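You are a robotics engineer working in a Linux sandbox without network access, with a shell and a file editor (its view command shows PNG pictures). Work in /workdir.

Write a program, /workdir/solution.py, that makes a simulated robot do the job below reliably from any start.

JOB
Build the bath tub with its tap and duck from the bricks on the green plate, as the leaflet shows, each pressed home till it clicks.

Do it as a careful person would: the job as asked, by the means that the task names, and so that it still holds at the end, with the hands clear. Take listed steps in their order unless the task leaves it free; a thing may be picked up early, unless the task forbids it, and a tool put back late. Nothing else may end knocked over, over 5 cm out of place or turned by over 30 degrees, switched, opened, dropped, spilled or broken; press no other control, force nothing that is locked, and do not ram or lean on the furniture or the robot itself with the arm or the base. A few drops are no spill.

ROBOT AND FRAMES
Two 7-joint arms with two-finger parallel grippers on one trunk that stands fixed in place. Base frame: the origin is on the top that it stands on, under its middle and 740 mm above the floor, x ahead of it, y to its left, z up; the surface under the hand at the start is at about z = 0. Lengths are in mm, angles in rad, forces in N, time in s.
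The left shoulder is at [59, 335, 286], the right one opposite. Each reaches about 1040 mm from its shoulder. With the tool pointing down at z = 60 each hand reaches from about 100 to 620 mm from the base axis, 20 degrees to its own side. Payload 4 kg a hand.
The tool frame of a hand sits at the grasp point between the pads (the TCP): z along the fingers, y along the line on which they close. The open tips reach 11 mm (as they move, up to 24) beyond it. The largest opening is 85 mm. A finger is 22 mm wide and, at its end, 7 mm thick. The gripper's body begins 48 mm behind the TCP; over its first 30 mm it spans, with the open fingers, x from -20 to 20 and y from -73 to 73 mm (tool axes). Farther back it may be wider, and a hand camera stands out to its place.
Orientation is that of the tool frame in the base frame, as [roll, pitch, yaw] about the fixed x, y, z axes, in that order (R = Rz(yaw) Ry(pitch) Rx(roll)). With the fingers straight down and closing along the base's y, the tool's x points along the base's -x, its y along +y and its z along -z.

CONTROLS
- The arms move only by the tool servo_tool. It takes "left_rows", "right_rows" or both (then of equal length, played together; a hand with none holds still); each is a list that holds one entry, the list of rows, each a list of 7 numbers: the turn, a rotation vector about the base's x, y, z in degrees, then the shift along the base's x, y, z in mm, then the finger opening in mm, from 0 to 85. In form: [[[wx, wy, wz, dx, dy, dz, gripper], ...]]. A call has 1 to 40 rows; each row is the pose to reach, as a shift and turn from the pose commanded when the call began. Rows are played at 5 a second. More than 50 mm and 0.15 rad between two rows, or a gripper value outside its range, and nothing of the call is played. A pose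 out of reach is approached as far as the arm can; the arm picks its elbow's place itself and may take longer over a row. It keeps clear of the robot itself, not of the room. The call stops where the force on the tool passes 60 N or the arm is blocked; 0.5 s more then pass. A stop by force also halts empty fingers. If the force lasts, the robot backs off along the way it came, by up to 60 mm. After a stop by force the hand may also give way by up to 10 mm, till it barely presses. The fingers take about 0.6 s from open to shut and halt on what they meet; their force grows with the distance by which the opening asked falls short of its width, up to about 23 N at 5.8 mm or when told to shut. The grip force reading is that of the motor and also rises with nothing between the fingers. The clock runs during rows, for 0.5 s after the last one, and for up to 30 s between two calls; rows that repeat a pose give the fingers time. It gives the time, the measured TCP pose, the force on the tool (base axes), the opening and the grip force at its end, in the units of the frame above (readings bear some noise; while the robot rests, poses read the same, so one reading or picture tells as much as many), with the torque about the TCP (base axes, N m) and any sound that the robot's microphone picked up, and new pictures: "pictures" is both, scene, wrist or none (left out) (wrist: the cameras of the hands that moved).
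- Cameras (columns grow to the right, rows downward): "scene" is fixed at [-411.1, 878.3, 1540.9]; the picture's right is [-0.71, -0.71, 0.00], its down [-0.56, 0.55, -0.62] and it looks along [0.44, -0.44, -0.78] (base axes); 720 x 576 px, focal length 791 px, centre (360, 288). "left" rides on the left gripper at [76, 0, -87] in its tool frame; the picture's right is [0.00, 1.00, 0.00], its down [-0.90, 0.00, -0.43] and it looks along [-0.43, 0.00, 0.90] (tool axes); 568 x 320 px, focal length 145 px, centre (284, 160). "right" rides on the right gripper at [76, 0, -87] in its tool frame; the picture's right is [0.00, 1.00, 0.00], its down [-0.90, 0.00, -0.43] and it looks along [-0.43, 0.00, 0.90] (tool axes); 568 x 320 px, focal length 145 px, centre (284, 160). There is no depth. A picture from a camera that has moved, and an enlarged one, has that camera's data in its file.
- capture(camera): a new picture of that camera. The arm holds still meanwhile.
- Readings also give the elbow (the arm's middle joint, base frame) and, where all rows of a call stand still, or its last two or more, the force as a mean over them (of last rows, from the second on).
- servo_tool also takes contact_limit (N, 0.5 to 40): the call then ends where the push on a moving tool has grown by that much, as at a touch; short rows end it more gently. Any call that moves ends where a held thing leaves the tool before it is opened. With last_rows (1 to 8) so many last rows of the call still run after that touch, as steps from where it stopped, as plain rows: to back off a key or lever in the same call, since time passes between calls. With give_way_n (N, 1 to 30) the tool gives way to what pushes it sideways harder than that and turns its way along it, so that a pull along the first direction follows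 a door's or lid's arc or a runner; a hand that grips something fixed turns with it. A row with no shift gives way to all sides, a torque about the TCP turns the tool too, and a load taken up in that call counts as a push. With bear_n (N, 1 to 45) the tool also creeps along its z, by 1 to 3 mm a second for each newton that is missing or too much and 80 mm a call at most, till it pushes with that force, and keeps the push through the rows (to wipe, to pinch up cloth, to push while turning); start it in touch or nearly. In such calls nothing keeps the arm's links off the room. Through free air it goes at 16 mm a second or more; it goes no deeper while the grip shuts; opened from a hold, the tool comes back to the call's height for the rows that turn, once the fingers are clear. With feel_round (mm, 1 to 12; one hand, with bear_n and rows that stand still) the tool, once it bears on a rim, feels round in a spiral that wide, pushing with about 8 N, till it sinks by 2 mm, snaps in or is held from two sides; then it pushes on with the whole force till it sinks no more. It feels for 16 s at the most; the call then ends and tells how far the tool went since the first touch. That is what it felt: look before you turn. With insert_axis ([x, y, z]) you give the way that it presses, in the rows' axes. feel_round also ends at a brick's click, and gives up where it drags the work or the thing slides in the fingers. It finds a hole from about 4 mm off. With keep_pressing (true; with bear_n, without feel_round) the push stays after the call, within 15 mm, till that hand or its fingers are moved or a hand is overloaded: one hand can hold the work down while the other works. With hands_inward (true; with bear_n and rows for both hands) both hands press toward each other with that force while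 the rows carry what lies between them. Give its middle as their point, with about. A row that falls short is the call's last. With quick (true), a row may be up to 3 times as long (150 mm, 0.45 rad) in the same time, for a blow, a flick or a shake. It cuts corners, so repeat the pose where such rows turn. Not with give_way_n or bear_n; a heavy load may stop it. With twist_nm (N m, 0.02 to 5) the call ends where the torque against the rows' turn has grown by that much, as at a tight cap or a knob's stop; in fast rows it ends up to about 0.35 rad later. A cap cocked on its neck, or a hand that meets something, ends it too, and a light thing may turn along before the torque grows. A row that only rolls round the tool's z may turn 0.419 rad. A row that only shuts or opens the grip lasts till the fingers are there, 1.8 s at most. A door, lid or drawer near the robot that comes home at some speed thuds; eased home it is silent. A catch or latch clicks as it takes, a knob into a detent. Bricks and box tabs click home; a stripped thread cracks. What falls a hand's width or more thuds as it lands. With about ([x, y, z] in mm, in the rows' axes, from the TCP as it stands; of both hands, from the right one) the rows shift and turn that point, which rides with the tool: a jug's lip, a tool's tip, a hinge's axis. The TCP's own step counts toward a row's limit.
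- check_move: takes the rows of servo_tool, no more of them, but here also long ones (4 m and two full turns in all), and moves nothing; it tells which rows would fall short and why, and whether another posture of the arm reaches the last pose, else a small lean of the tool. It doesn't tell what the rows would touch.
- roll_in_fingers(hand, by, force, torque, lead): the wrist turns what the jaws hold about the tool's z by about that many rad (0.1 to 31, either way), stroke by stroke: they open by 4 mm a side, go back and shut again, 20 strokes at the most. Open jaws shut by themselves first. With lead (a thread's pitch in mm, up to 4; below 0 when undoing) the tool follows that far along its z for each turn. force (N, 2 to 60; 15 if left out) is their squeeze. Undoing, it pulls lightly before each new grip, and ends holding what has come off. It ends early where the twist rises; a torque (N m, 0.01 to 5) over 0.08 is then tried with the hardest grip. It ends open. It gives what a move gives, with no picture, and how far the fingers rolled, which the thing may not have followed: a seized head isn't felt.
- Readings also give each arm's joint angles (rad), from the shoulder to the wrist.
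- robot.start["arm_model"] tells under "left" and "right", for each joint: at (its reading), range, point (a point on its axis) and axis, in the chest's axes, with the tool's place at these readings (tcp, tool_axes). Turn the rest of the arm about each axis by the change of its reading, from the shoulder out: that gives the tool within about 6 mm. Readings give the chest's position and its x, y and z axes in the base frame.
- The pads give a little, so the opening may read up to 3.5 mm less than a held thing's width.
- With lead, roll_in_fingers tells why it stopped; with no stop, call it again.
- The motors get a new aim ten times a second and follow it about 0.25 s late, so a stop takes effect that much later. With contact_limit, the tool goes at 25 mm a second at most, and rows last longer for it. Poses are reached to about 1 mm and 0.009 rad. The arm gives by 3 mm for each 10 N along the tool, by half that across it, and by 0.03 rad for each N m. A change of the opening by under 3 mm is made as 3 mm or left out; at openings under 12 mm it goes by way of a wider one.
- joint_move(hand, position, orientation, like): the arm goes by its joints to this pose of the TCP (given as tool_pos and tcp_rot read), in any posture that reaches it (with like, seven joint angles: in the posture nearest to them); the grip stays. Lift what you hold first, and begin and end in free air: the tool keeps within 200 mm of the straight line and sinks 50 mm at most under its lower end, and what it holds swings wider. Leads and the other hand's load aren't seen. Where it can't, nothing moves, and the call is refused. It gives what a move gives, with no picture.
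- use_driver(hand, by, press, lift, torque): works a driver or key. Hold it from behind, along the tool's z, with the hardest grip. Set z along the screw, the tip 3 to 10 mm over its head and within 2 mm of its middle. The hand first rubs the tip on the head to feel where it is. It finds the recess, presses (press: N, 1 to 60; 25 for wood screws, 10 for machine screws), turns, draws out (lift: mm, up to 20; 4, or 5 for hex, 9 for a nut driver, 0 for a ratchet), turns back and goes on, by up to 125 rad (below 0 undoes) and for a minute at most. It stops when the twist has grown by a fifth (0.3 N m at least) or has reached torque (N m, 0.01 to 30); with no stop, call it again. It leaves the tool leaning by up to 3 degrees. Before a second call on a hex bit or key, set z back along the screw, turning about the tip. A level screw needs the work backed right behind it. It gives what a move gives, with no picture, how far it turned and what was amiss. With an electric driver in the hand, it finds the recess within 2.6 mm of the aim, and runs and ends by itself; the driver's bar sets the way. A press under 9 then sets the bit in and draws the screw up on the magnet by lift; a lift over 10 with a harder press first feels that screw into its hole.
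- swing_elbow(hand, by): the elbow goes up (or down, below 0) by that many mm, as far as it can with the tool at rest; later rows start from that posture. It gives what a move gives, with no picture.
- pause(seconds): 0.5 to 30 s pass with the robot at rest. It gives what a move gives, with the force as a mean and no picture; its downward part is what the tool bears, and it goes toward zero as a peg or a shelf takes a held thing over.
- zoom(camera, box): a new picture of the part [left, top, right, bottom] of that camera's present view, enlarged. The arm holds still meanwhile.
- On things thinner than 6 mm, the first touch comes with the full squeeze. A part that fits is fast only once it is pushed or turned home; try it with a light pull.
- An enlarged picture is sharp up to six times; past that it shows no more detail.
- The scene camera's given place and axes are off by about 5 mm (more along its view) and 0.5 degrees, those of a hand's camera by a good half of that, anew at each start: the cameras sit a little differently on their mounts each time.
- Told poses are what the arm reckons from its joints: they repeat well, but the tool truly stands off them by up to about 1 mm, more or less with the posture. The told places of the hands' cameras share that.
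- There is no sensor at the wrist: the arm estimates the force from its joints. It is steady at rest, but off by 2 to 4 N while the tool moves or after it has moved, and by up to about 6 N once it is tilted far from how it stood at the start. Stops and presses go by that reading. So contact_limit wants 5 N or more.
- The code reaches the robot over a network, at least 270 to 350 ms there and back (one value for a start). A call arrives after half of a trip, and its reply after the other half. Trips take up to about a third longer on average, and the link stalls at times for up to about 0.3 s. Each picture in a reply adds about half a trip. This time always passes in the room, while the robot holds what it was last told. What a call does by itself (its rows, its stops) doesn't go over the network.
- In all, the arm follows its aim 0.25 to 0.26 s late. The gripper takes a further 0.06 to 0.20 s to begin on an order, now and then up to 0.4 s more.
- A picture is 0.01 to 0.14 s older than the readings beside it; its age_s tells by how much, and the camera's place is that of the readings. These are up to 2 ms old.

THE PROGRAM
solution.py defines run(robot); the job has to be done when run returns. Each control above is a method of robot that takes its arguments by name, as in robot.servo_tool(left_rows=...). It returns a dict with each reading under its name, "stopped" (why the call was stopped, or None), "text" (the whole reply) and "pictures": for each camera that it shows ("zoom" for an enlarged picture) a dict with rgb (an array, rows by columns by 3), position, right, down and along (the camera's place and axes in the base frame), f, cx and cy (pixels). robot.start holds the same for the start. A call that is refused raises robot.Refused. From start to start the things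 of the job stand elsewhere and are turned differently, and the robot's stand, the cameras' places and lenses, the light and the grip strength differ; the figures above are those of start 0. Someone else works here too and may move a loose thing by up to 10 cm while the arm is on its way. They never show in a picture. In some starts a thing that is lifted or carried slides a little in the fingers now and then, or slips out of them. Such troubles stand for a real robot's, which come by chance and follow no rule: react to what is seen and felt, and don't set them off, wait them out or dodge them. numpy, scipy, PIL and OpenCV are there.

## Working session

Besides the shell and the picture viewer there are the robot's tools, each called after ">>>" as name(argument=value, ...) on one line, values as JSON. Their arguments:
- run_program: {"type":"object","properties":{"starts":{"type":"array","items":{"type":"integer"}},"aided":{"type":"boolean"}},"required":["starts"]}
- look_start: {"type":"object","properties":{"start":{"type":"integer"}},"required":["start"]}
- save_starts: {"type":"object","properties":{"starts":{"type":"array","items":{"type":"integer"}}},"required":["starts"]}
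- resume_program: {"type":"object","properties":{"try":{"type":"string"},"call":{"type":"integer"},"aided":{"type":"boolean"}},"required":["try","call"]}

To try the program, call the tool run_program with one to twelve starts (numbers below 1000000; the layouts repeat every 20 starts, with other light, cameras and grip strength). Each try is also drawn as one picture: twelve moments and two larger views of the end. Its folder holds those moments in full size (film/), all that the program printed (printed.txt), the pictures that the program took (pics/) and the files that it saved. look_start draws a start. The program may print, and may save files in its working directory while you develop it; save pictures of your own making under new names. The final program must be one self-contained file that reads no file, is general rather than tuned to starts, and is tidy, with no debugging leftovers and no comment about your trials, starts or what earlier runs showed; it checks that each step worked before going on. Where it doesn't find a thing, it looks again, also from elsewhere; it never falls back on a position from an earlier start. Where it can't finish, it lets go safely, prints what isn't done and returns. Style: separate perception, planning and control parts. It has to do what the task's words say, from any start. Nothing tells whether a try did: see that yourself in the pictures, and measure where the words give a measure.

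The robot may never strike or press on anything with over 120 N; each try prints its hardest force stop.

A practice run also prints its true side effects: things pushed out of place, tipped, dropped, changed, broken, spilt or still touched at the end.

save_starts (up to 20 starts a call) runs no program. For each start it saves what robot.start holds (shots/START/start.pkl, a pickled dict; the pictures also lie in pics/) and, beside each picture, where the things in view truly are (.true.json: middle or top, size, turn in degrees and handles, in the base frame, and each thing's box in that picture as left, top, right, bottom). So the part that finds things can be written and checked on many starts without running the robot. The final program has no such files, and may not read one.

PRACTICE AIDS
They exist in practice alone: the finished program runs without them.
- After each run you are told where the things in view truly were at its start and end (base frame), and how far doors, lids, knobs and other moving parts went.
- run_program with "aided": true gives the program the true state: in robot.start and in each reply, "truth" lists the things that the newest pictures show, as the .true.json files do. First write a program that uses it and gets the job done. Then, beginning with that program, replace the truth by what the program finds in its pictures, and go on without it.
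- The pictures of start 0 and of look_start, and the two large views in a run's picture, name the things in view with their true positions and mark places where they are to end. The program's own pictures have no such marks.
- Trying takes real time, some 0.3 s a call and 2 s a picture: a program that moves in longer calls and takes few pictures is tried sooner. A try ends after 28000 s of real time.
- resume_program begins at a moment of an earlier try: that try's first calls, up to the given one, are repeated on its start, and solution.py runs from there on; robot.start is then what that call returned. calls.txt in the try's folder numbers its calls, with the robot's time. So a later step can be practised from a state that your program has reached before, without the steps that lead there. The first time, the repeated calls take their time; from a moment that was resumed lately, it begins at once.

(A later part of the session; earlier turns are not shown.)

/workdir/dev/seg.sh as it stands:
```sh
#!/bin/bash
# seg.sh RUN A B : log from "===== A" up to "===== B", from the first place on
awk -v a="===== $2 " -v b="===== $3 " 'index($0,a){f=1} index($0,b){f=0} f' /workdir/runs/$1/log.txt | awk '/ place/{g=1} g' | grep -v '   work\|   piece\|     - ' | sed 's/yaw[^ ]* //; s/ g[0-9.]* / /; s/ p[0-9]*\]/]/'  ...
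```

```bash
cd /workdir; dev/seg.sh 019_start314 1 | cut -c1-190 | tail -62; dev/seg.sh 019_start314 2 | cut -c1-190 | tail -45
```

```text
[507 843s]   . l 6r [-0.6, 0.5, -6.0] -> [436.1, 3.2, 110.0] t0.3 F[-0.2  0.6  7.6] o31.7   
[508 845s]   . l 5r [-0.4, 0.4, -4.5] -> [436.2, 3.2, 109.6] t0.3 F[-2.3  2.2 15. ] o31.7   
[509 847s]   . l 4r [-0.3, 0.2, -2.6] -> [436.0, 3.3, 106.9] t0.3 F[-0.1  0.6 15.6] o31.7  click 
[510 848s]   . l 4r [0.8, -0.7, 8.3] -> [435.7, 3.9, 107.1] t0.4 F[0.8 0.6 2.1] o31.7   
[511 850s]   . l 2r [0.0, 0.0, 0.0] -> [435.9, 3.8, 107.1] t0.4 F[1.2 0.2 1.6] o46.4   
[512 852s]   . l 5r [0.0, 0.0, 50.0] -> [436.2, 3.8, 157.2] t0.4 F[-0.7  2.1 -0.3] o46.4   
[512 852s] secure; clicks 1
[514 852s] built 12
[514 852s] ===== 12 orange 2x3 plate
[514 852s] approach
[514 852s] plan left orange 2x3 plate at [224.6, -280.9, 6.3] t12.0 s0.62 direct=True open46 tool [226.9, -278.4, 31.8] yaw18.0 t12.0
[515 856s]   . l 13r [-149.1, -114.3, -64.9] -> [286.6, -110.6, 92.1] t11.8 F[0.  1.5 2.2] o46.4   [1.4, 0.7, 0.4, 1.8, -0.0, 0.7, -1.4]
[516 859s]   . l 10r [-64.7, -167.7, -10.8] -> [222.2, -278.2, 81.9] t11.8 F[0.6 1.6 1.2] o46.4   
[518 859s] plan left orange 2x3 plate at [223.8, -281.0, 5.4] t11.7 s0.83 direct=True open46 tool [226.3, -278.6, 30.9] yaw17.9 t11.7
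[518 859s] pick
[519 862s]   . l 3r [-0.8, -0.3, -27.5] -> [221.5, -278.0, 54.1] t11.9 F[1.3 0.9 1.4] o46.4   
[520 864s]   . l 6r [4.8, -0.6, -23.2] -> [226.3, -278.6, 30.4] t11.8 F[1.5 0.8 0.9] o46.4   
[521 866s]   . l 2r [0.0, 0.0, 0.0] -> [226.7, -278.8, 30.5] t11.6 F[0.2 1.6 0.7] o31.7   
[522 868s]   . l 5r [-5.3, 0.3, 23.9] -> [221.2, -278.7, 54.6] t11.6 F[ 0.7  1.3 -1.4] o31.7   
[522 868s] place
[523 871s]   . l 12r [65.5, 167.7, 38.7] -> [286.7, -111.2, 93.3] t11.9 F[-0.2 -0.2  0.6] o31.7   
[524 874s]   . l 12r [141.1, 113.4, 70.2] -> [427.7, 2.2, 163.5] t0.1 F[-1.3  0.1  0.3] o31.7   
[526 874s]   sight: piece in target [-0.86, -0.42, 43.44] r[-0.12, -0.1, -0.57] tips in piece [8.7  0.64 1.33]
[527 879s]   . l 12r [0.8, 0.7, -37.6] -> [428.5, 3.4, 126.0] t0.1 F[-0.6  0.5  2.3] o31.7   
[529 879s]   sight: piece in target [0.1, 0.18, 6.1] r[-0.1, -0.03, -0.13] tips in piece [8.64 0.91 1.2 ]
[530 881s]   . l 2r [-0.1, -0.2, -1.4] -> [428.6, 3.2, 124.9] t0.1 F[0.2 0.9 1.9] o31.7   
[530 881s] press 24.0
[531 883s]   . l 6r [-0.6, 0.5, -6.0] -> [428.4, 2.6, 122.6] t0.3 F[0.1 1.9 8. ] o31.7   
[532 885s]   . l 5r [-0.4, 0.4, -4.5] -> [428.5, 2.6, 119.7] t0.5 F[ 0.6  0.8 11.3] o31.7   
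[533 887s]   . l 5r [-0.4, 0.3, -3.6] -> [428.5, 2.6, 119.4] t0.3 F[-0.6  2.  17.1] o31.7  click 
[534 888s]   . l 4r [0.8, -0.7, 8.6] -> [428.1, 3.0, 119.4] t0.3 F[1.1 0.4 3.9] o31.7   
[535 890s]   . l 2r [0.0, 0.0, 0.0] -> [427.6, 3.4, 119.2] t0.4 F[1.1 0.9 0.1] o45.6   
[536 892s]   . l 5r [0.0, 0.0, 50.0] -> [427.8, 3.6, 169.3] t0.4 F[ 0.4  1.5 -0.5] o45.6   
[536 892s] secure; clicks 1
[538 892s] built 13
[538 892s] ===== 13 yellow 2x2 brick
[538 892s] approach
[538 892s] plan left yellow 2x2 brick at [245.6, 138.3, 6.0] t0.0 s0.77 direct=True open46 tool [245.6, 138.3, 37.2] yaw13.4 t0.0
[539 896s]   . l 12r [-182.2, 134.7, -82.1] -> [245.8, 138.3, 87.1] t0.1 F[ 0.  -0.5  0.6] o45.6   
[541 896s] plan left yellow 2x2 brick at [245.4, 139.1, 5.9] t0.0 s0.77 direct=True open46 tool [245.4, 139.1, 37.1] yaw13.2 t0.0
[541 896s] pick
[542 899s]   . l 3r [-0.4, 0.8, -26.0] -> [244.9, 138.5, 61.0] t0.0 F[0.4 1.7 1.8] o45.6   
[543 901s]   . l 6r [0.5, 0.6, -23.9] -> [245.2, 139.5, 36.7] t0.1 F[0.1 1.4 1.2] o45.6   
[544 903s]   . l 2r [0.0, 0.0, 0.0] -> [245.3, 139.3, 36.8] t0.0 F[0.1 1.3 1.3] o31.7   
[545 905s]   . l 5r [0.1, -0.2, 24.3] -> [245.6, 139.0, 61.2] t0.0 F[ 0.9  0.8 -0.7] o31.7   
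[545 905s] place
[546 909s]   . l 18r [182.1, -136.5, 109.0] -> [427.8, 2.8, 170.3] t0.3 F[ 0.3  1.9 -0.3] o31.7   [0.6, 0.6, -0.2, 1.5, 0.1, 1.0, 0.6]
[548 909s]   sight: piece in target [0.11, 0.32, 36.84] r[0.16, 0.12, 0.43] tips in piece [-0.03  0.05  8.39]
[549 913s]   . l 10r [-0.1, -0.2, -31.0] -> [427.6, 2.4, 139.0] t0.3 F[-0.2  0.7  2.2] o31.7   
[551 913s]   sight: piece in target [-0.09, -0.42, 5.87] r[0.12, 0.04, 0.4] tips in piece [-0.12  0.46  8.04]
[552 916s]   . l 2r [0.0, 0.4, -1.2] -> [427.6, 2.5, 138.2] t0.3 F[-0.5  0.9  1.4] o31.7   
[552 916s] press 24.0
[553 918s]   . l 6r [-0.6, 0.5, -6.0] -> [427.4, 3.0, 135.7] t0.2 F[-0.4  1.2  9. ] o31.7   
[554 920s]   . l 5r [-0.4, 0.4, -4.1] -> [427.5, 3.0, 133.3] t0.2 F[-0.8  2.1 11.7] o31.7   
[555 921s]   . l 4r [-0.3, 0.3, -3.4] -> [427.3, 3.0, 132.7] t0.1 F[-0.6  1.7 16.6] o31.7  click 
[556 923s]   . l 4r [0.8, -0.7, 8.0] -> [426.9, 3.4, 132.8] t0.3 F[-0.7  1.1  2.6] o31.7   
[557 924s]   . l 2r [0.0, 0.0, 0.0] -> [427.0, 3.3, 132.7] t0.3 F[-0.3  0.6  2.4] o46.4   
[558 926s]   . l 5r [0.0, 0.0, 50.0] -> [426.6, 3.8, 182.8] t0.2 F[ 0.9  0.1 -0.3] o46.4   
[558 926s] secure; clicks 1
[560 926s] built 14
[561 934s]   . l 27r [-176.7, 556.3, 147.2] -> [250.4, 559.3, 330.4] t0.2 F[1.9 0.8 0.2] o46.4   [-0.3, -0.0, 0.5, 1.8, 0.0, 1.4, 0.0]
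[561 934s] END real 1319 cpu 41
[521 866s]   . l 2r [0.0, 0.0, 0.0] -> [226.7, -278.8, 30.5] t11.6 F[0.2 1.6 0.7] o31.7   
[522 868s]   . l 5r [-5.3, 0.3, 23.9] -> [221.2, -278.7, 54.6] t11.6 F[ 0.7  1.3 -1.4] o31.7   
[522 868s] place
[523 871s]   . l 12r [65.5, 167.7, 38.7] -> [286.7, -111.2, 93.3] t11.9 F[-0.2 -0.2  0.6] o31.7   
[524 874s]   . l 12r [141.1, 113.4, 70.2] -> [427.7, 2.2, 163.5] t0.1 F[-1.3  0.1  0.3] o31.7   
[526 874s]   sight: piece in target [-0.86, -0.42, 43.44] r[-0.12, -0.1, -0.57] tips in piece [8.7  0.64 1.33]
[527 879s]   . l 12r [0.8, 0.7, -37.6] -> [428.5, 3.4, 126.0] t0.1 F[-0.6  0.5  2.3] o31.7   
[529 879s]   sight: piece in target [0.1, 0.18, 6.1] r[-0.1, -0.03, -0.13] tips in piece [8.64 0.91 1.2 ]
[530 881s]   . l 2r [-0.1, -0.2, -1.4] -> [428.6, 3.2, 124.9] t0.1 F[0.2 0.9 1.9] o31.7   
[530 881s] press 24.0
[531 883s]   . l 6r [-0.6, 0.5, -6.0] -> [428.4, 2.6, 122.6] t0.3 F[0.1 1.9 8. ] o31.7   
[532 885s]   . l 5r [-0.4, 0.4, -4.5] -> [428.5, 2.6, 119.7] t0.5 F[ 0.6  0.8 11.3] o31.7   
[533 887s]   . l 5r [-0.4, 0.3, -3.6] -> [428.5, 2.6, 119.4] t0.3 F[-0.6  2.  17.1] o31.7  click 
[534 888s]   . l 4r [0.8, -0.7, 8.6] -> [428.1, 3.0, 119.4] t0.3 F[1.1 0.4 3.9] o31.7   
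[535 890s]   . l 2r [0.0, 0.0, 0.0] -> [427.6, 3.4, 119.2] t0.4 F[1.1 0.9 0.1] o45.6   
[536 892s]   . l 5r [0.0, 0.0, 50.0] -> [427.8, 3.6, 169.3] t0.4 F[ 0.4  1.5 -0.5] o45.6   
[536 892s] secure; clicks 1
[538 892s] built 13
[538 892s] ===== 13 yellow 2x2 brick
[538 892s] approach
[538 892s] plan left yellow 2x2 brick at [245.6, 138.3, 6.0] t0.0 s0.77 direct=True open46 tool [245.6, 138.3, 37.2] yaw13.4 t0.0
[539 896s]   . l 12r [-182.2, 134.7, -82.1] -> [245.8, 138.3, 87.1] t0.1 F[ 0.  -0.5  0.6] o45.6   
[541 896s] plan left yellow 2x2 brick at [245.4, 139.1, 5.9] t0.0 s0.77 direct=True open46 tool [245.4, 139.1, 37.1] yaw13.2 t0.0
[541 896s] pick
[542 899s]   . l 3r [-0.4, 0.8, -26.0] -> [244.9, 138.5, 61.0] t0.0 F[0.4 1.7 1.8] o45.6   
[543 901s]   . l 6r [0.5, 0.6, -23.9] -> [245.2, 139.5, 36.7] t0.1 F[0.1 1.4 1.2] o45.6   
[544 903s]   . l 2r [0.0, 0.0, 0.0] -> [245.3, 139.3, 36.8] t0.0 F[0.1 1.3 1.3] o31.7   
[545 905s]   . l 5r [0.1, -0.2, 24.3] -> [245.6, 139.0, 61.2] t0.0 F[ 0.9  0.8 -0.7] o31.7   
[545 905s] place
[546 909s]   . l 18r [182.1, -136.5, 109.0] -> [427.8, 2.8, 170.3] t0.3 F[ 0.3  1.9 -0.3] o31.7   [0.6, 0.6, -0.2, 1.5, 0.1, 1.0, 0.6]
[548 909s]   sight: piece in target [0.11, 0.32, 36.84] r[0.16, 0.12, 0.43] tips in piece [-0.03  0.05  8.39]
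[549 913s]   . l 10r [-0.1, -0.2, -31.0] -> [427.6, 2.4, 139.0] t0.3 F[-0.2  0.7  2.2] o31.7   
[551 913s]   sight: piece in target [-0.09, -0.42, 5.87] r[0.12, 0.04, 0.4] tips in piece [-0.12  0.46  8.04]
[552 916s]   . l 2r [0.0, 0.4, -1.2] -> [427.6, 2.5, 138.2] t0.3 F[-0.5  0.9  1.4] o31.7   
[552 916s] press 24.0
[553 918s]   . l 6r [-0.6, 0.5, -6.0] -> [427.4, 3.0, 135.7] t0.2 F[-0.4  1.2  9. ] o31.7   
[554 920s]   . l 5r [-0.4, 0.4, -4.1] -> [427.5, 3.0, 133.3] t0.2 F[-0.8  2.1 11.7] o31.7   
[555 921s]   . l 4r [-0.3, 0.3, -3.4] -> [427.3, 3.0, 132.7] t0.1 F[-0.6  1.7 16.6] o31.7  click 
[556 923s]   . l 4r [0.8, -0.7, 8.0] -> [426.9, 3.4, 132.8] t0.3 F[-0.7  1.1  2.6] o31.7   
[557 924s]   . l 2r [0.0, 0.0, 0.0] -> [427.0, 3.3, 132.7] t0.3 F[-0.3  0.6  2.4] o46.4   
[558 926s]   . l 5r [0.0, 0.0, 50.0] -> [426.6, 3.8, 182.8] t0.2 F[ 0.9  0.1 -0.3] o46.4   
[558 926s] secure; clicks 1
[560 926s] built 14
[561 934s]   . l 27r [-176.7, 556.3, 147.2] -> [250.4, 559.3, 330.4] t0.2 F[1.9 0.8 0.2] o46.4   [-0.3, -0.0, 0.5, 1.8, 0.0, 1.4, 0.0]
[561 934s] END real 1319 cpu 41
```

```bash
cd /workdir; dev/seg.sh 019_start314 1 3 | awk '/press 24/{c=1} /=====/{c=0} c' | grep -v "^.*\. l [456]r \[-0\.[0-9], 0\.[0-9], -[2-6].*o0.0 *$" | cut -c1-150 | head -70
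```

```text
[95 165s] press 24.0
[96 167s]   . l 6r [-0.6, 0.5, -6.0] -> [448.0, 3.5, 45.3] t0.2 F[-0.9  1.3  8.3] o31.7  pop 
[97 168s]   . l 5r [-0.4, 0.4, -4.3] -> [447.9, 3.6, 42.3] t0.3 F[-2.6  1.6 11.4] o31.7  click 
[98 170s]   . l 4r [-0.3, 0.3, -3.5] -> [448.0, 3.5, 42.3] t0.3 F[-3.   2.  17.6] o31.7   
[99 171s]   . l 3r [-0.2, 0.2, -2.0] -> [448.0, 3.5, 42.3] t0.3 F[-4.   3.1 21.4] o31.7   
[100 173s]   . l 3r [-0.2, 0.2, -2.0] -> [448.0, 3.5, 42.2] t0.4 F[-3.9  2.7 24.4] o31.7   
[101 174s]   . l 4r [1.2, -1.0, 12.2] -> [447.7, 3.9, 42.3] t0.3 F[0.1 0.  3.9] o31.7   
[103 174s]   sight: piece in target [0.11, 0.48, -0.47] r[0.1, -0.46, -0.17] tips in piece [-0.04  0.72  7.01]
[104 177s]   . l 2r [0.0, 0.0, 0.0] -> [447.4, 4.1, 41.5] t0.5 F[ 0.5 -0.3 -0.1] o46.4   
[105 179s]   . l 5r [0.0, 0.0, 50.0] -> [447.2, 3.7, 92.1] t0.5 F[ 0.1  0.  -0.8] o46.4   
[105 179s] secure; clicks 0
[107 179s] push_home
[108 181s]   . l 2r [0.0, 0.0, 0.0] -> [447.1, 3.7, 91.8] t0.5 F[ 0.1 -0.1 -0.9] o0.0   
[109 185s]   . l 15r [0.6, -0.4, -26.2] -> [447.5, 3.5, 65.3] t0.2 F[-0.4 -1.4 -0.1] o0.0   [0.3, 0.9, -0.7, 1.6, 0.7, 0.9, 1.8]
[109 185s] press 46.0
[115 196s]   . l 3r [-0.2, 0.2, -2.0] -> [447.4, 3.4, 59.0] t0.5 F[-5.2  5.2 41.6] o0.0   
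[116 198s]   . l 3r [-0.2, 0.2, -2.0] -> [447.5, 3.3, 59.0] t0.6 F[-6.   6.1 45.4] o0.0   
[117 199s]   . l 4r [2.4, -2.0, 24.5] -> [447.1, 4.0, 59.4] t0.2 F[ 0.4 -0.9  2.3] o0.0   
[118 200s]   . l 2r [0.6, -0.7, 10.2] -> [447.8, 4.1, 68.9] t0.3 F[ 1.5  0.9 -0.3] o0.0   
[119 204s]   . l 15r [-0.6, -0.4, 23.2] -> [447.7, 3.1, 92.7] t0.3 F[ 0.4  0.8 -0.5] o0.0   [0.5, 0.7, -0.3, 1.6, 0.3, 0.9, 0.5]
[120 206s]   . l 2r [0.0, 0.0, 0.0] -> [447.7, 3.2, 92.6] t0.4 F[ 0.5  0.7 -0.4] o46.1   
[122 206s] push_home
[123 208s]   . l 2r [0.0, 0.0, 0.0] -> [447.7, 3.2, 92.6] t0.4 F[ 0.4  0.8 -0.5] o0.0   
[124 212s]   . l 15r [-0.0, 0.0, -27.0] -> [447.2, 3.6, 65.7] t0.2 F[0.4 1.8 0.1] o0.0   [0.3, 0.9, -0.7, 1.6, 0.7, 0.9, 1.8]
[124 212s] press 46.0
[130 223s]   . l 3r [-0.2, 0.2, -2.0] -> [447.1, 3.3, 59.0] t0.9 F[-4.4  6.  43.3] o0.0   
[131 225s]   . l 3r [-0.2, 0.2, -2.0] -> [447.1, 3.2, 59.0] t1.0 F[-5.3  6.9 46.9] o0.0   
[132 226s]   . l 4r [2.5, -2.1, 24.7] -> [446.7, 3.9, 59.4] t0.1 F[1.6 0.2 1.4] o0.0   
[133 228s]   . l 2r [1.0, -0.7, 10.2] -> [447.5, 3.5, 69.5] t0.1 F[ 0.4  0.6 -2.4] o0.0   
[134 229s]   . l 2r [0.2, -0.3, -3.9] -> [447.6, 3.3, 65.0] t0.0 F[-0.5  1.4  0.9] o0.0   
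[134 229s] press 46.0
[140 240s]   . l 3r [-0.2, 0.2, -2.0] -> [447.8, 2.7, 59.1] t0.6 F[-5.1  7.9 42.9] o0.0   
[141 241s]   . l 3r [-0.2, 0.2, -2.0] -> [447.9, 2.5, 59.0] t0.5 F[-6.   8.9 46.8] o0.0   
[142 243s]   . l 4r [2.5, -2.1, 25.3] -> [447.0, 3.3, 59.6] t0.3 F[0.6 0.3 0.5] o0.0   
[143 244s]   . l 2r [0.7, -0.1, 10.0] -> [448.4, 3.6, 69.6] t0.2 F[0.2 0.9 0.1] o0.0   
[144 248s]   . l 15r [-1.2, 0.1, 22.5] -> [447.1, 3.2, 91.9] t0.5 F[0.9 0.5 1.1] o0.0   [0.5, 0.7, -0.3, 1.6, 0.3, 0.9, 0.5]
[145 249s]   . l 2r [0.0, 0.0, 0.0] -> [447.1, 3.4, 91.8] t0.5 F[0.9 0.5 1.1] o45.6   
[147 249s] built 2
[161 272s] press 24.0
[162 274s]   . l 6r [-0.6, 0.5, -6.0] -> [400.2, -1.3, 65.5] t0.2 F[-0.7  1.7 10.6] o31.7  click 
[163 276s]   . l 4r [0.4, -0.4, 4.7] -> [400.2, -1.3, 65.5] t0.1 F[0.1 0.4 1.4] o31.7   
[164 277s]   . l 2r [0.0, 0.0, 0.0] -> [400.2, -1.3, 65.5] t0.1 F[0.6 0.6 1.1] o46.4   
[165 279s]   . l 5r [0.0, 0.0, 50.0] -> [399.7, -0.6, 114.9] t0.2 F[-0.5  0.2 -0.6] o46.4   
[165 279s] secure; clicks 1
[167 279s] push_home
[168 281s]   . l 2r [0.0, 0.0, 0.0] -> [399.9, -0.5, 115.8] t0.1 F[ 0.5  1.6 -0.2] o0.0   
[169 284s]   . l 4r [-0.3, -1.6, -30.5] -> [399.7, -2.3, 84.2] t0.1 F[0.2 0.4 0.5] o0.0   
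[169 284s] press 46.0
[175 295s]   . l 3r [-0.2, 0.2, -2.0] -> [400.4, -4.9, 79.1] t1.4 F[-4.5  6.3 44.2] o0.0   
[176 296s]   . l 3r [-0.2, 0.2, -2.0] -> [400.4, -4.8, 79.0] t1.6 F[-3.7  7.4 47.6] o0.0   
[177 298s]   . l 4r [2.4, -2.4, 26.3] -> [398.8, -2.6, 79.1] t0.2 F[ 1.   0.1 -0.3] o0.0   
[178 299s]   . l 2r [0.8, 0.5, 10.2] -> [399.6, -1.2, 89.9] t0.2 F[0.9 1.1 0.6] o0.0   
[179 300s]   . l 3r [0.1, 0.6, 25.0] -> [400.1, -1.5, 114.8] t0.0 F[ 0.   0.4 -0.8] o0.0   
[180 302s]   . l 2r [0.0, 0.0, 0.0] -> [400.2, -1.6, 114.9] t0.0 F[ 0.   0.4 -0.8] o46.4   
[182 302s] push_home
[183 305s]   . l 2r [0.0, 0.0, 0.0] -> [400.2, -1.6, 114.8] t0.0 F[ 0.1  0.5 -0.7] o0.0   
[184 308s]   . l 5r [-49.5, -4.0, -29.5] -> [350.4, -5.1, 85.0] t0.0 F[1.7 1.3 0.8] o0.0   
[184 308s] press 46.0
[189 317s]   . l 3r [-0.2, 0.2, -2.4] -> [349.8, -3.7, 78.5] t0.5 F[-4.3  6.9 40.7] o0.0   
[190 319s]   . l 3r [-0.2, 0.2, -2.0] -> [349.9, -3.8, 78.4] t0.5 F[-5.1  7.9 45. ] o0.0   
[191 320s]   . l 3r [-0.2, 0.2, -2.0] -> [350.1, -3.9, 78.5] t0.6 F[-4.7  7.6 48.5] o0.0   
[192 322s]   . l 4r [2.0, -2.3, 23.4] -> [349.1, -4.4, 78.7] t0.4 F[0.5 0.7 1.9] o0.0   
[193 323s]   . l 2r [1.6, -1.2, 10.6] -> [351.2, -5.9, 89.7] t0.3 F[-0.2  1.5 -0.4] o0.0   
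[194 328s]   . l 8r [94.7, 12.5, -4.4] -> [445.9, 6.9, 85.0] t0.4 F[-1.   0.9  0.7] o0.0   
[194 328s] press 46.0
[196 332s]   . l 6r [-0.6, 0.5, -6.0] -> [445.8, 7.2, 78.6] t0.5 F[-0.4  2.1 10.9] o0.0  click 
[197 333s]   . l 4r [0.6, -0.5, 5.6] -> [445.8, 7.2, 78.6] t0.4 F[0.4 1.4 1.5] o0.0   
[198 335s]   . l 2r [0.1, -0.6, 10.7] -> [445.5, 6.6, 89.4] t0.2 F[-0.1  1.6 -0.8] o0.0   
[199 336s]   . l 5r [-45.8, -7.2, 25.5] -> [399.6, -0.8, 115.0] t0.2 F[ 1.6  0.5 -1. ] o0.0   
[200 338s]   . l 2r [0.0, 0.0, 0.0] -> [399.9, -0.8, 114.6] t0.5 F[-0.5  0.5 -0.3] o46.1   
```

```bash
cd /workdir; grep -n " pop" runs/*/log.txt | cut -c1-175; dev/seg.sh 019_start314 0 2 | awk '/press 24/{c=1} c' | cut -c1-150 | head -32; python dev/sum.py '01[4-9]' | grep -o " 2:[A-Za-z!0-9-]*" | grep -o '!' -c; python dev/sum.py '01[4-9]' | grep -o " [0-9]*:[A-Za-z!0-9-]*" | grep '!.*!' | tr '\n' ' '
```

```text
runs/017_start114/log.txt:189:[160 264s p64]   . l 3r [0.0, 0.0, -2.1] -> [352.0, -8.9, 78.4] yaw6.5 t0.5 F[-4.3  8.8 35.1] o0.0 g12.1  click, pop 
runs/018_start201/log.txt:160:[138 232s p74]   . l 4r [0.0, 0.0, -3.3] -> [410.7, 96.1, 67.0] yaw-10.8 t0.3 F[-2.8  1.4 19. ] o31.7 g31.0  pop 
runs/018_start207/log.txt:742:[566 893s p248]   . r 4r [0.0, 0.0, 11.4] -> [412.9, 105.8, 149.4] yaw59.2 t0.2 F[-0.2  0.4  1.3] o0.0 g27.9  pop 
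runs/018_start207/log.txt:756:[578 912s p250]   . r 5r [0.0, 0.0, -4.4] -> [413.8, 105.5, 148.7] yaw59.2 t0.8 F[-4.6 -8.2 35.8] o0.0 g24.6  click, pop 
runs/018_start207/log.txt:757:[579 914s p250]   . r 4r [0.0, 0.0, -2.8] -> [413.8, 105.9, 148.9] yaw59.2 t0.8 F[-5.4 -9.7 40.7] o0.0 g25.1  click, pop, click 
runs/018_start207/log.txt:758:[580 916s p250]   . r 4r [0.0, 0.0, 24.2] -> [413.0, 105.4, 149.5] yaw59.2 t0.2 F[ 0.4 -0.1  1.6] o0.0 g22.1  pop 
runs/019_start314/log.txt:102:[96 167s p48]   . l 6r [-0.6, 0.5, -6.0] -> [448.0, 3.5, 45.3] yaw-83.1 t0.2 F[-0.9  1.3  8.3] o31.7 g32.8  pop 
[70 128s] press 24.0
[71 130s]   . l 6r [-0.5, 0.6, -6.0] -> [353.4, -8.0, 46.1] t0.4 F[0.3 1.2 8.5] o31.7   
[72 132s]   . l 5r [-0.4, 0.4, -4.2] -> [353.5, -7.8, 43.3] t0.4 F[-1.8  3.2 12.6] o31.7   
[73 134s]   . l 4r [-0.3, 0.3, -3.2] -> [353.6, -7.8, 43.3] t0.2 F[-1.9  3.6 18. ] o31.7  click 
[74 135s]   . l 4r [0.7, -0.9, 8.7] -> [352.6, -8.1, 43.4] t0.2 F[-0.6  1.1  0.6] o31.7   
[75 137s]   . l 2r [0.0, 0.0, 0.0] -> [352.8, -8.0, 43.3] t0.2 F[-0.4  1.2  0.4] o46.1   
[76 139s]   . l 5r [0.0, 0.0, 50.0] -> [352.6, -8.1, 93.4] t0.2 F[-0.1  0.3 -0.2] o46.1   
[76 139s] secure; clicks 1
[78 139s] built 1
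[78 139s] ===== 1 pink round brick
[78 139s] approach
[78 139s] plan left pink round brick at [222.7, -100.8, 6.4] t15.5 s0.64 direct=True open46 tool [214.7, -98.1, 36.5] yaw-72.7 t15.5
[79 143s]   . l 9r [-143.9, -87.9, -7.7] -> [208.7, -96.1, 85.3] t15.3 F[ 1.   0.5 -0.6] o46.1   
[81 143s] plan left pink round brick at [221.9, -101.5, 3.0] t15.5 s0.70 direct=True open46 tool [214.0, -98.8, 33.1] yaw-72.9 t15.5
[81 143s] pick
[82 146s]   . l 3r [-0.8, -0.7, -29.1] -> [207.9, -96.7, 56.7] t15.3 F[-0.5  1.1  0.7] o46.1   
[83 148s]   . l 6r [6.1, -2.1, -23.6] -> [213.8, -98.5, 32.7] t15.7 F[-0.1 -1.   1.6] o46.1   
[84 150s]   . l 2r [0.0, 0.0, 0.0] -> [213.8, -98.4, 32.9] t15.7 F[-0.7 -0.6  1.7] o31.7   
[85 152s]   . l 5r [-5.9, 1.6, 23.3] -> [207.8, -96.8, 56.0] t15.7 F[ 1.3  0.2 -0.7] o31.7   
[85 152s] place
[86 156s]   . l 15r [240.2, 99.9, 30.8] -> [447.8, 3.2, 86.9] t0.5 F[-0.5 -0.3 -0.5] o31.7   [0.5, 0.7, -0.3, 1.6, 0.3, 0.9, 0.5]
[88 156s]   sight: piece in target [-0.35, -0.7, 44.13] r[-0.6, -0.01, -0.2] tips in piece [-0.06  0.87  7.43]
[89 160s]   . l 12r [0.3, 0.5, -38.3] -> [449.1, 3.7, 48.5] t0.2 F[0.6 0.7 0.9] o31.7   
[91 160s]   sight: piece in target [1.1, -0.15, 5.88] r[0.11, -0.18, -0.26] tips in piece [-0.25  1.1   7.15]
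[92 162s]   . l 3r [-1.1, 0.0, -0.0] -> [447.6, 3.4, 49.2] t0.2 F[ 0.5 -0.4  0.7] o31.7   
[94 162s]   sight: piece in target [-0.17, -0.05, 6.1] r[0.11, -0.18, -0.21] tips in piece [-0.15  0.52  7.72]
[95 165s]   . l 2r [0.2, 0.1, -1.4] -> [447.7, 3.5, 47.8] t0.2 F[ 0.7 -0.9  1.4] o31.7   
[95 165s] press 24.0
[96 167s]   . l 6r [-0.6, 0.5, -6.0] -> [448.0, 3.5, 45.3] t0.2 F[-0.9  1.3  8.3] o31.7  pop 
[97 168s]   . l 5r [-0.4, 0.4, -4.3] -> [447.9, 3.6, 42.3] t0.3 F[-2.6  1.6 11.4] o31.7  click 
[98 170s]   . l 4r [-0.3, 0.3, -3.5] -> [448.0, 3.5, 42.3] t0.3 F[-3.   2.  17.6] o31.7   
[99 171s]   . l 3r [-0.2, 0.2, -2.0] -> [448.0, 3.5, 42.3] t0.3 F[-4.   3.1 21.4] o31.7   
33
 2:LLssPsFFF!35!0F  13:RRsssPsssssPsF!18F!36!!41!-0  2:LLssP!11FFF!11 
```

```bash
cd /workdir; for f in runs/01[4-9]_start*/log.txt; do c=$(grep "  \. " $f | grep -o click | wc -l); p=$(grep "  \. " $f| grep -o " pop" | wc -l); b=$(grep -o "built [0-9]*" $f | tail -1); echo -n "$(basename $(dirname $f)|sed 's/_start/:/') $c-$p/${b#built } | "; done; echo; awk -F'[][ ]' '$2>=134 && $2<=160' runs/018_start201/log.txt | cut -c1-150;  awk -F'[][ ]' '$2>=156 && $2<=200' runs/017_start114/log.txt | cut -c1-150 | grep "click\|secure\|built\|piece\|push"
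```

```text
014:102 14-0/14 | 014:103 10-0/10 | 014:104 0-0/ | 014:105 1-0/1 | 014:106 14-0/14 | 014:108 14-0/14 | 014:110 14-0/14 | 014:111 10-0/10 | 014:112 14-0/14 | 014:113 14-0/14 | 014:114 1-0/1 | 014:117 14-0/14 | 015:0 0-0/ | 016:0 0-0/ | 017:103 2-0/2 | 017:104 14-0/14 | 017:105 14-0/14 | 017:111 14-0/14 | 017:113 14-0/14 | 017:114 15-1/14 | 018:200 2-0/2 | 018:201 14-1/14 | 018:203 14-0/14 | 018:207 18-4/14 | 018:209 14-0/14 | 018:212 14-0/14 | 018:215 14-0/14 | 018:216 14-0/14 | 018:218 14-0/14 | 018:219 14-0/14 | 019:300 14-0/14 | 019:301 14-0/14 | 019:302 14-0/14 | 019:304 14-0/14 | 019:306 9-0/9 | 019:309 14-0/14 | 019:312 14-0/14 | 019:314 15-1/14 | 019:316 14-0/14 | 019:317 14-0/14 | 
[135 226s p74]   piece [-0.4, -0.0, 0.23] r[-0.01, 0.02, -0.07] 0.80/0.90 n451
[135 226s p74]   work [409.8, 97.1, 6.3] yaw-10.7 t0.1 moved [-0.24, 0.09, 0.27] r[0.04, -0.06, -0.02] 0.83/0.86 n431
[135 226s p74]   sight: piece in target [-0.32, 0.25, 5.78] r[-0.27, 0.04, -0.21] tips in piece [ 0.25 -0.68  7.72]
[136 228s p74]   . l 2r [0.3, -0.3, -1.1] -> [410.4, 96.2, 67.4] yaw-10.9 t0.4 F[-0.5  0.2  1.3] o31.7 g30.8   
[136 228s p74] press 24.0
[137 230s p74]   . l 6r [0.0, 0.0, -6.0] -> [410.7, 96.1, 67.0] yaw-10.8 t0.3 F[-1.1  0.2 12. ] o31.7 g30.9   
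[138 232s p74]   . l 4r [0.0, 0.0, -3.3] -> [410.7, 96.1, 67.0] yaw-10.8 t0.3 F[-2.8  1.4 19. ] o31.7 g31.0  pop 
[139 233s p74]   . l 4r [0.0, 0.0, 8.9] -> [409.8, 97.2, 67.0] yaw-10.9 t0.4 F[-0.3 -0.1  1.2] o31.7 g30.6   
[141 233s p76]   piece [0.66, -0.4, 0.04] r[0.0, 0.06, -0.01] 0.80/0.90 n456
[141 233s p76]   work [410.0, 96.8, 6.3] yaw-10.9 t0.1 moved [0.29, -0.29, 0.06] r[0.04, 0.0, -0.13] 0.83/0.87 n436
[141 233s p76]   sight: piece in target [0.11, 0.38, 4.16] r[-0.31, 0.11, -0.09] tips in piece [-0.41 -0.27  7.67]
[142 236s p76]   . l 2r [0.0, 0.0, 4.5] -> [410.4, 96.6, 72.1] yaw-10.9 t0.4 F[-1.5 -0.1 -1.7] o31.7 g31.0   
[144 236s p78]   piece [-0.6, 0.33, -0.41] r[0.0, 0.03, -0.03] 0.80/0.93 n454
[144 236s p78]   work [409.9, 97.0, 6.0] yaw-10.9 t0.1 moved [-0.16, 0.17, -0.36] r[0.02, -0.1, -0.03] 0.84/0.86 n434
[144 236s p78]   sight: piece in target [0.44, 0.07, 9.21] r[-0.33, 0.23, -0.09] tips in piece [ 0.18 -0.6   8.09]
[146 236s p80]   piece [0.03, -0.09, 0.11] r[-0.01, 0.03, 0.08] 0.79/0.90 n454
[146 236s p80]   work [409.9, 97.0, 6.1] yaw-10.9 t0.1 moved [-0.01, -0.04, 0.09] r[-0.06, 0.16, 0.03] 0.84/0.87 n421
[146 236s p80]   sight: piece in target [0.38, -0.02, 9.23] r[-0.27, 0.1, -0.04] tips in piece [ 0.14 -0.51  7.98]
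[147 240s p80]   . l 3r [-0.4, 0.1, -3.4] -> [410.2, 96.6, 68.7] yaw-10.9 t0.4 F[-1.3 -1.6 -0.6] o31.7 g31.0   
[149 240s p82]   piece [0.06, 0.11, -0.11] r[0.0, 0.02, -0.1] 0.80/0.94 n454
[149 240s p82]   work [409.8, 96.9, 6.0] yaw-10.9 t0.1 moved [-0.1, -0.1, -0.05] r[0.0, -0.1, -0.04] 0.83/0.86 n430
[149 240s p82]   sight: piece in target [0.39, 0.16, 5.76] r[-0.27, 0.22, -0.1] tips in piece [ 0.09 -0.62  8.09]
[150 242s p82]   . l 2r [-0.4, -0.1, -1.1] -> [409.0, 96.6, 67.2] yaw-10.9 t0.4 F[-0.8 -1.2 -1. ] o31.7 g30.7   
[150 242s p82] press 24.0
[151 244s p82]   . l 6r [0.0, 0.0, -6.0] -> [409.6, 96.5, 65.9] yaw-10.9 t0.4 F[-3.   1.   9.5] o31.7 g31.2   
[152 246s p82]   . l 4r [0.0, 0.0, -3.4] -> [409.7, 96.4, 65.6] yaw-11.0 t0.4 F[-4.6  2.2 16.4] o31.7 g30.8   
[153 247s p82]   . l 3r [0.0, 0.0, -2.0] -> [409.8, 96.3, 65.4] yaw-11.0 t0.4 F[-5.1  2.2 18.1] o31.7 g31.1   
[154 249s p82]   . l 3r [0.0, 0.0, -2.0] -> [409.7, 96.2, 63.4] yaw-11.0 t0.5 F[-3.4  0.6 18.1] o31.7 g30.3   
[155 250s p82]   . l 3r [0.0, 0.0, -2.0] -> [409.7, 96.1, 62.9] yaw-11.0 t0.5 F[-4.7  1.  22.9] o31.7 g31.1  click 
[156 252s p82]   . l 4r [0.0, 0.0, 11.1] -> [409.9, 96.1, 63.4] yaw-11.0 t0.2 F[-0.6 -1.5 -0.9] o31.7 g30.9   
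[158 252s p84]   piece [-0.49, 0.4, 0.46] r[0.02, 0.06, 0.05] 0.80/0.90 n450
[158 252s p84]   work [409.2, 97.1, 6.7] yaw-11.0 t0.2 moved [-0.6, 0.1, 0.74] r[0.2, 0.28, -0.07] 0.84/0.86 n425
[158 252s p84]   sight: piece in target [0.18, 0.11, 0.19] r[-0.28, -0.0, -0.1] tips in piece [ 0.57 -1.02  7.63]
[159 254s p84]   . l 2r [0.0, 0.0, 0.0] -> [409.5, 96.6, 63.5] yaw-11.0 t0.2 F[-1.2 -0.6 -1. ] o45.6 g0.1   
[160 256s p84]   . l 5r [0.0, 0.0, 50.0] -> [409.2, 96.9, 113.2] yaw-11.0 t0.2 F[-1.   0.4 -2.3] o45.6 g0.1   
[160 256s p84] secure; clicks 0
[160 264s p64]   . l 3r [0.0, 0.0, -2.1] -> [352.0, -8.9, 78.4] yaw6.5 t0.5 F[-4.3  8.8 35.1] o0.0 g12.1  click, pop 
[161 265s p64]   . l 4r [0.0, 0.0, 17.7] -> [351.2, -7.7, 78.7] yaw6.5 t0.2 F[1.2 1.1 0.4] o0.0 g16.0  click 
[176 290s p66]   piece [-0.03, -0.16, -0.02] r[0.02, 0.02, 0.07] 0.86/0.93 n642
[176 290s p66] built 3
[187 314s p70]   piece [0.38, -0.5, 0.63] r[0.02, 0.04, 0.6] 0.69/0.62 n270
[187 314s p70]   sight: piece in target [-0.48, -0.83, 24.66] r[-0.11, -0.16, 0.26] tips in piece [7.62 0.43 7.37]
[190 318s p72]   piece [-0.35, 0.47, -0.09] r[0.03, 0.05, -0.0] 0.70/0.49 n271
[190 318s p72]   sight: piece in target [-0.56, 0.16, 5.92] r[-0.19, -0.18, 0.24] tips in piece [ 7.96 -0.04  7.47]
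[193 320s p74]   piece [0.31, -0.45, -0.06] r[0.03, 0.05, 0.02] 0.69/0.53 n270
[193 320s p74]   sight: piece in target [0.07, -0.4, 6.18] r[-0.16, -0.05, 0.23] tips in piece [7.64 0.41 7.53]
[198 329s p74]   . r 3r [0.0, 0.0, -2.2] -> [359.7, -5.3, 81.2] yaw6.6 t0.6 F[-2.8 -5.1 21.8] o31.5 g21.3  click 
```

```bash
cd /workdir; awk -F'[][ ]' '$2>=155 && $2<=204' runs/019_start314/log.txt | cut -c1-150 | grep "piece\|built"; awk -F'[][ ]' '$2>=559 && $2<=600' runs/018_start207/log.txt | cut -c1-140 | grep "click\|pop\|piece \[\|built"; head -c 600 runs/019_start314/calls.txt; sed -n '96,97p' runs/019_start314/calls.txt | cut -c1-600
```

```text
[157 266s p60]   piece [-0.24, -0.64, 0.76] r[-0.03, 0.08, -0.2] 0.75/0.85 n450
[157 266s p60]   sight: piece in target [-0.73, -1.04, 24.19] r[0.35, 0.34, -0.4] tips in piece [0.23 0.64 7.24]
[160 270s p62]   piece [-0.2, -0.04, -0.14] r[-0.03, 0.07, 0.02] 0.74/0.86 n450
[160 270s p62]   sight: piece in target [-0.03, -0.28, 6.13] r[-0.15, 0.14, 0.13] tips in piece [0.41 0.68 7.39]
[167 279s p64]   piece [0.11, -0.13, 3.3] r[-0.03, 0.04, 0.05] 0.86/0.91 n643
[182 302s p66]   piece [0.01, -0.05, 1.1] r[4.69, 0.13, 0.03] 0.86/0.91 n643
[202 338s p68]   piece [0.11, -0.06, 0.04] r[-0.04, 0.06, -0.0] 0.86/0.91 n647
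[202 338s p68] built 3
[560 880s p248]   piece [-0.76, 0.13, -0.06] r[-0.01, -0.01, -0.2] 0.76/0.82 n173
[565 891s p248]   . r 6r [0.0, 0.0, -6.0] -> [413.7, 106.4, 148.9] yaw59.2 t0.6 F[-1.9 -3.4 18.4] o0.0 g24.5  click 
[566 893s p248]   . r 4r [0.0, 0.0, 11.4] -> [412.9, 105.8, 149.4] yaw59.2 t0.2 F[-0.2  0.4  1.3] o0.0 g27.9  pop 
[571 897s p250]   piece [-0.23, 0.04, -0.26] r[-0.0, 0.06, -0.13] 0.76/0.82 n174
[578 912s p250]   . r 5r [0.0, 0.0, -4.4] -> [413.8, 105.5, 148.7] yaw59.2 t0.8 F[-4.6 -8.2 35.8] o0.0 g24.6  click, pop 
[579 914s p250]   . r 4r [0.0, 0.0, -2.8] -> [413.8, 105.9, 148.9] yaw59.2 t0.8 F[-5.4 -9.7 40.7] o0.0 g25.1  click, pop, click 
[580 916s p250]   . r 4r [0.0, 0.0, 24.2] -> [413.0, 105.4, 149.5] yaw59.2 t0.2 F[ 0.4 -0.1  1.6] o0.0 g22.1  pop 
[581 917s p250]   . r 2r [0.0, -0.1, 10.1] -> [413.1, 104.7, 159.1] yaw59.2 t0.2 F[ 0.6 -0.5 -0.3] o0.0 g22.3  click 
[585 920s p252]   piece [0.02, -0.04, 0.1] r[-0.01, 0.02, -0.03] 0.77/0.80 n174
[585 920s p252] built 14
1 5.5 s servo_tool
2 7.7 s servo_tool
3 13.1 s servo_tool
4 15.3 s servo_tool
5 15.6 s zoom
6 16.0 s zoom
7 16.4 s zoom
8 16.9 s zoom
9 17.3 s zoom
10 17.8 s zoom
11 22.1 s servo_tool
12 26.3 s servo_tool
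13 26.6 s zoom
14 27.0 s zoom
15 32.7 s servo_tool
16 34.9 s servo_tool
17 35.1 s zoom
18 35.6 s zoom
19 40.2 s servo_tool
20 40.5 s zoom
21 40.9 s zoom
22 43.1 s servo_tool
23 45.4 s servo_tool
24 46.9 s servo_tool
25 53.4 s servo_tool
26 58.6 s servo_tool
27 60.8 s servo_tool
28 61.1 s zoom
29 61.5 s zoom
30 67.1 s servo_tool
31 69.3 s servo_tool
32 69.6 s zoom
33 70.0 s zoom
34 74.7 s serv96 166.6 s servo_tool
97 168.4 s servo_tool
```

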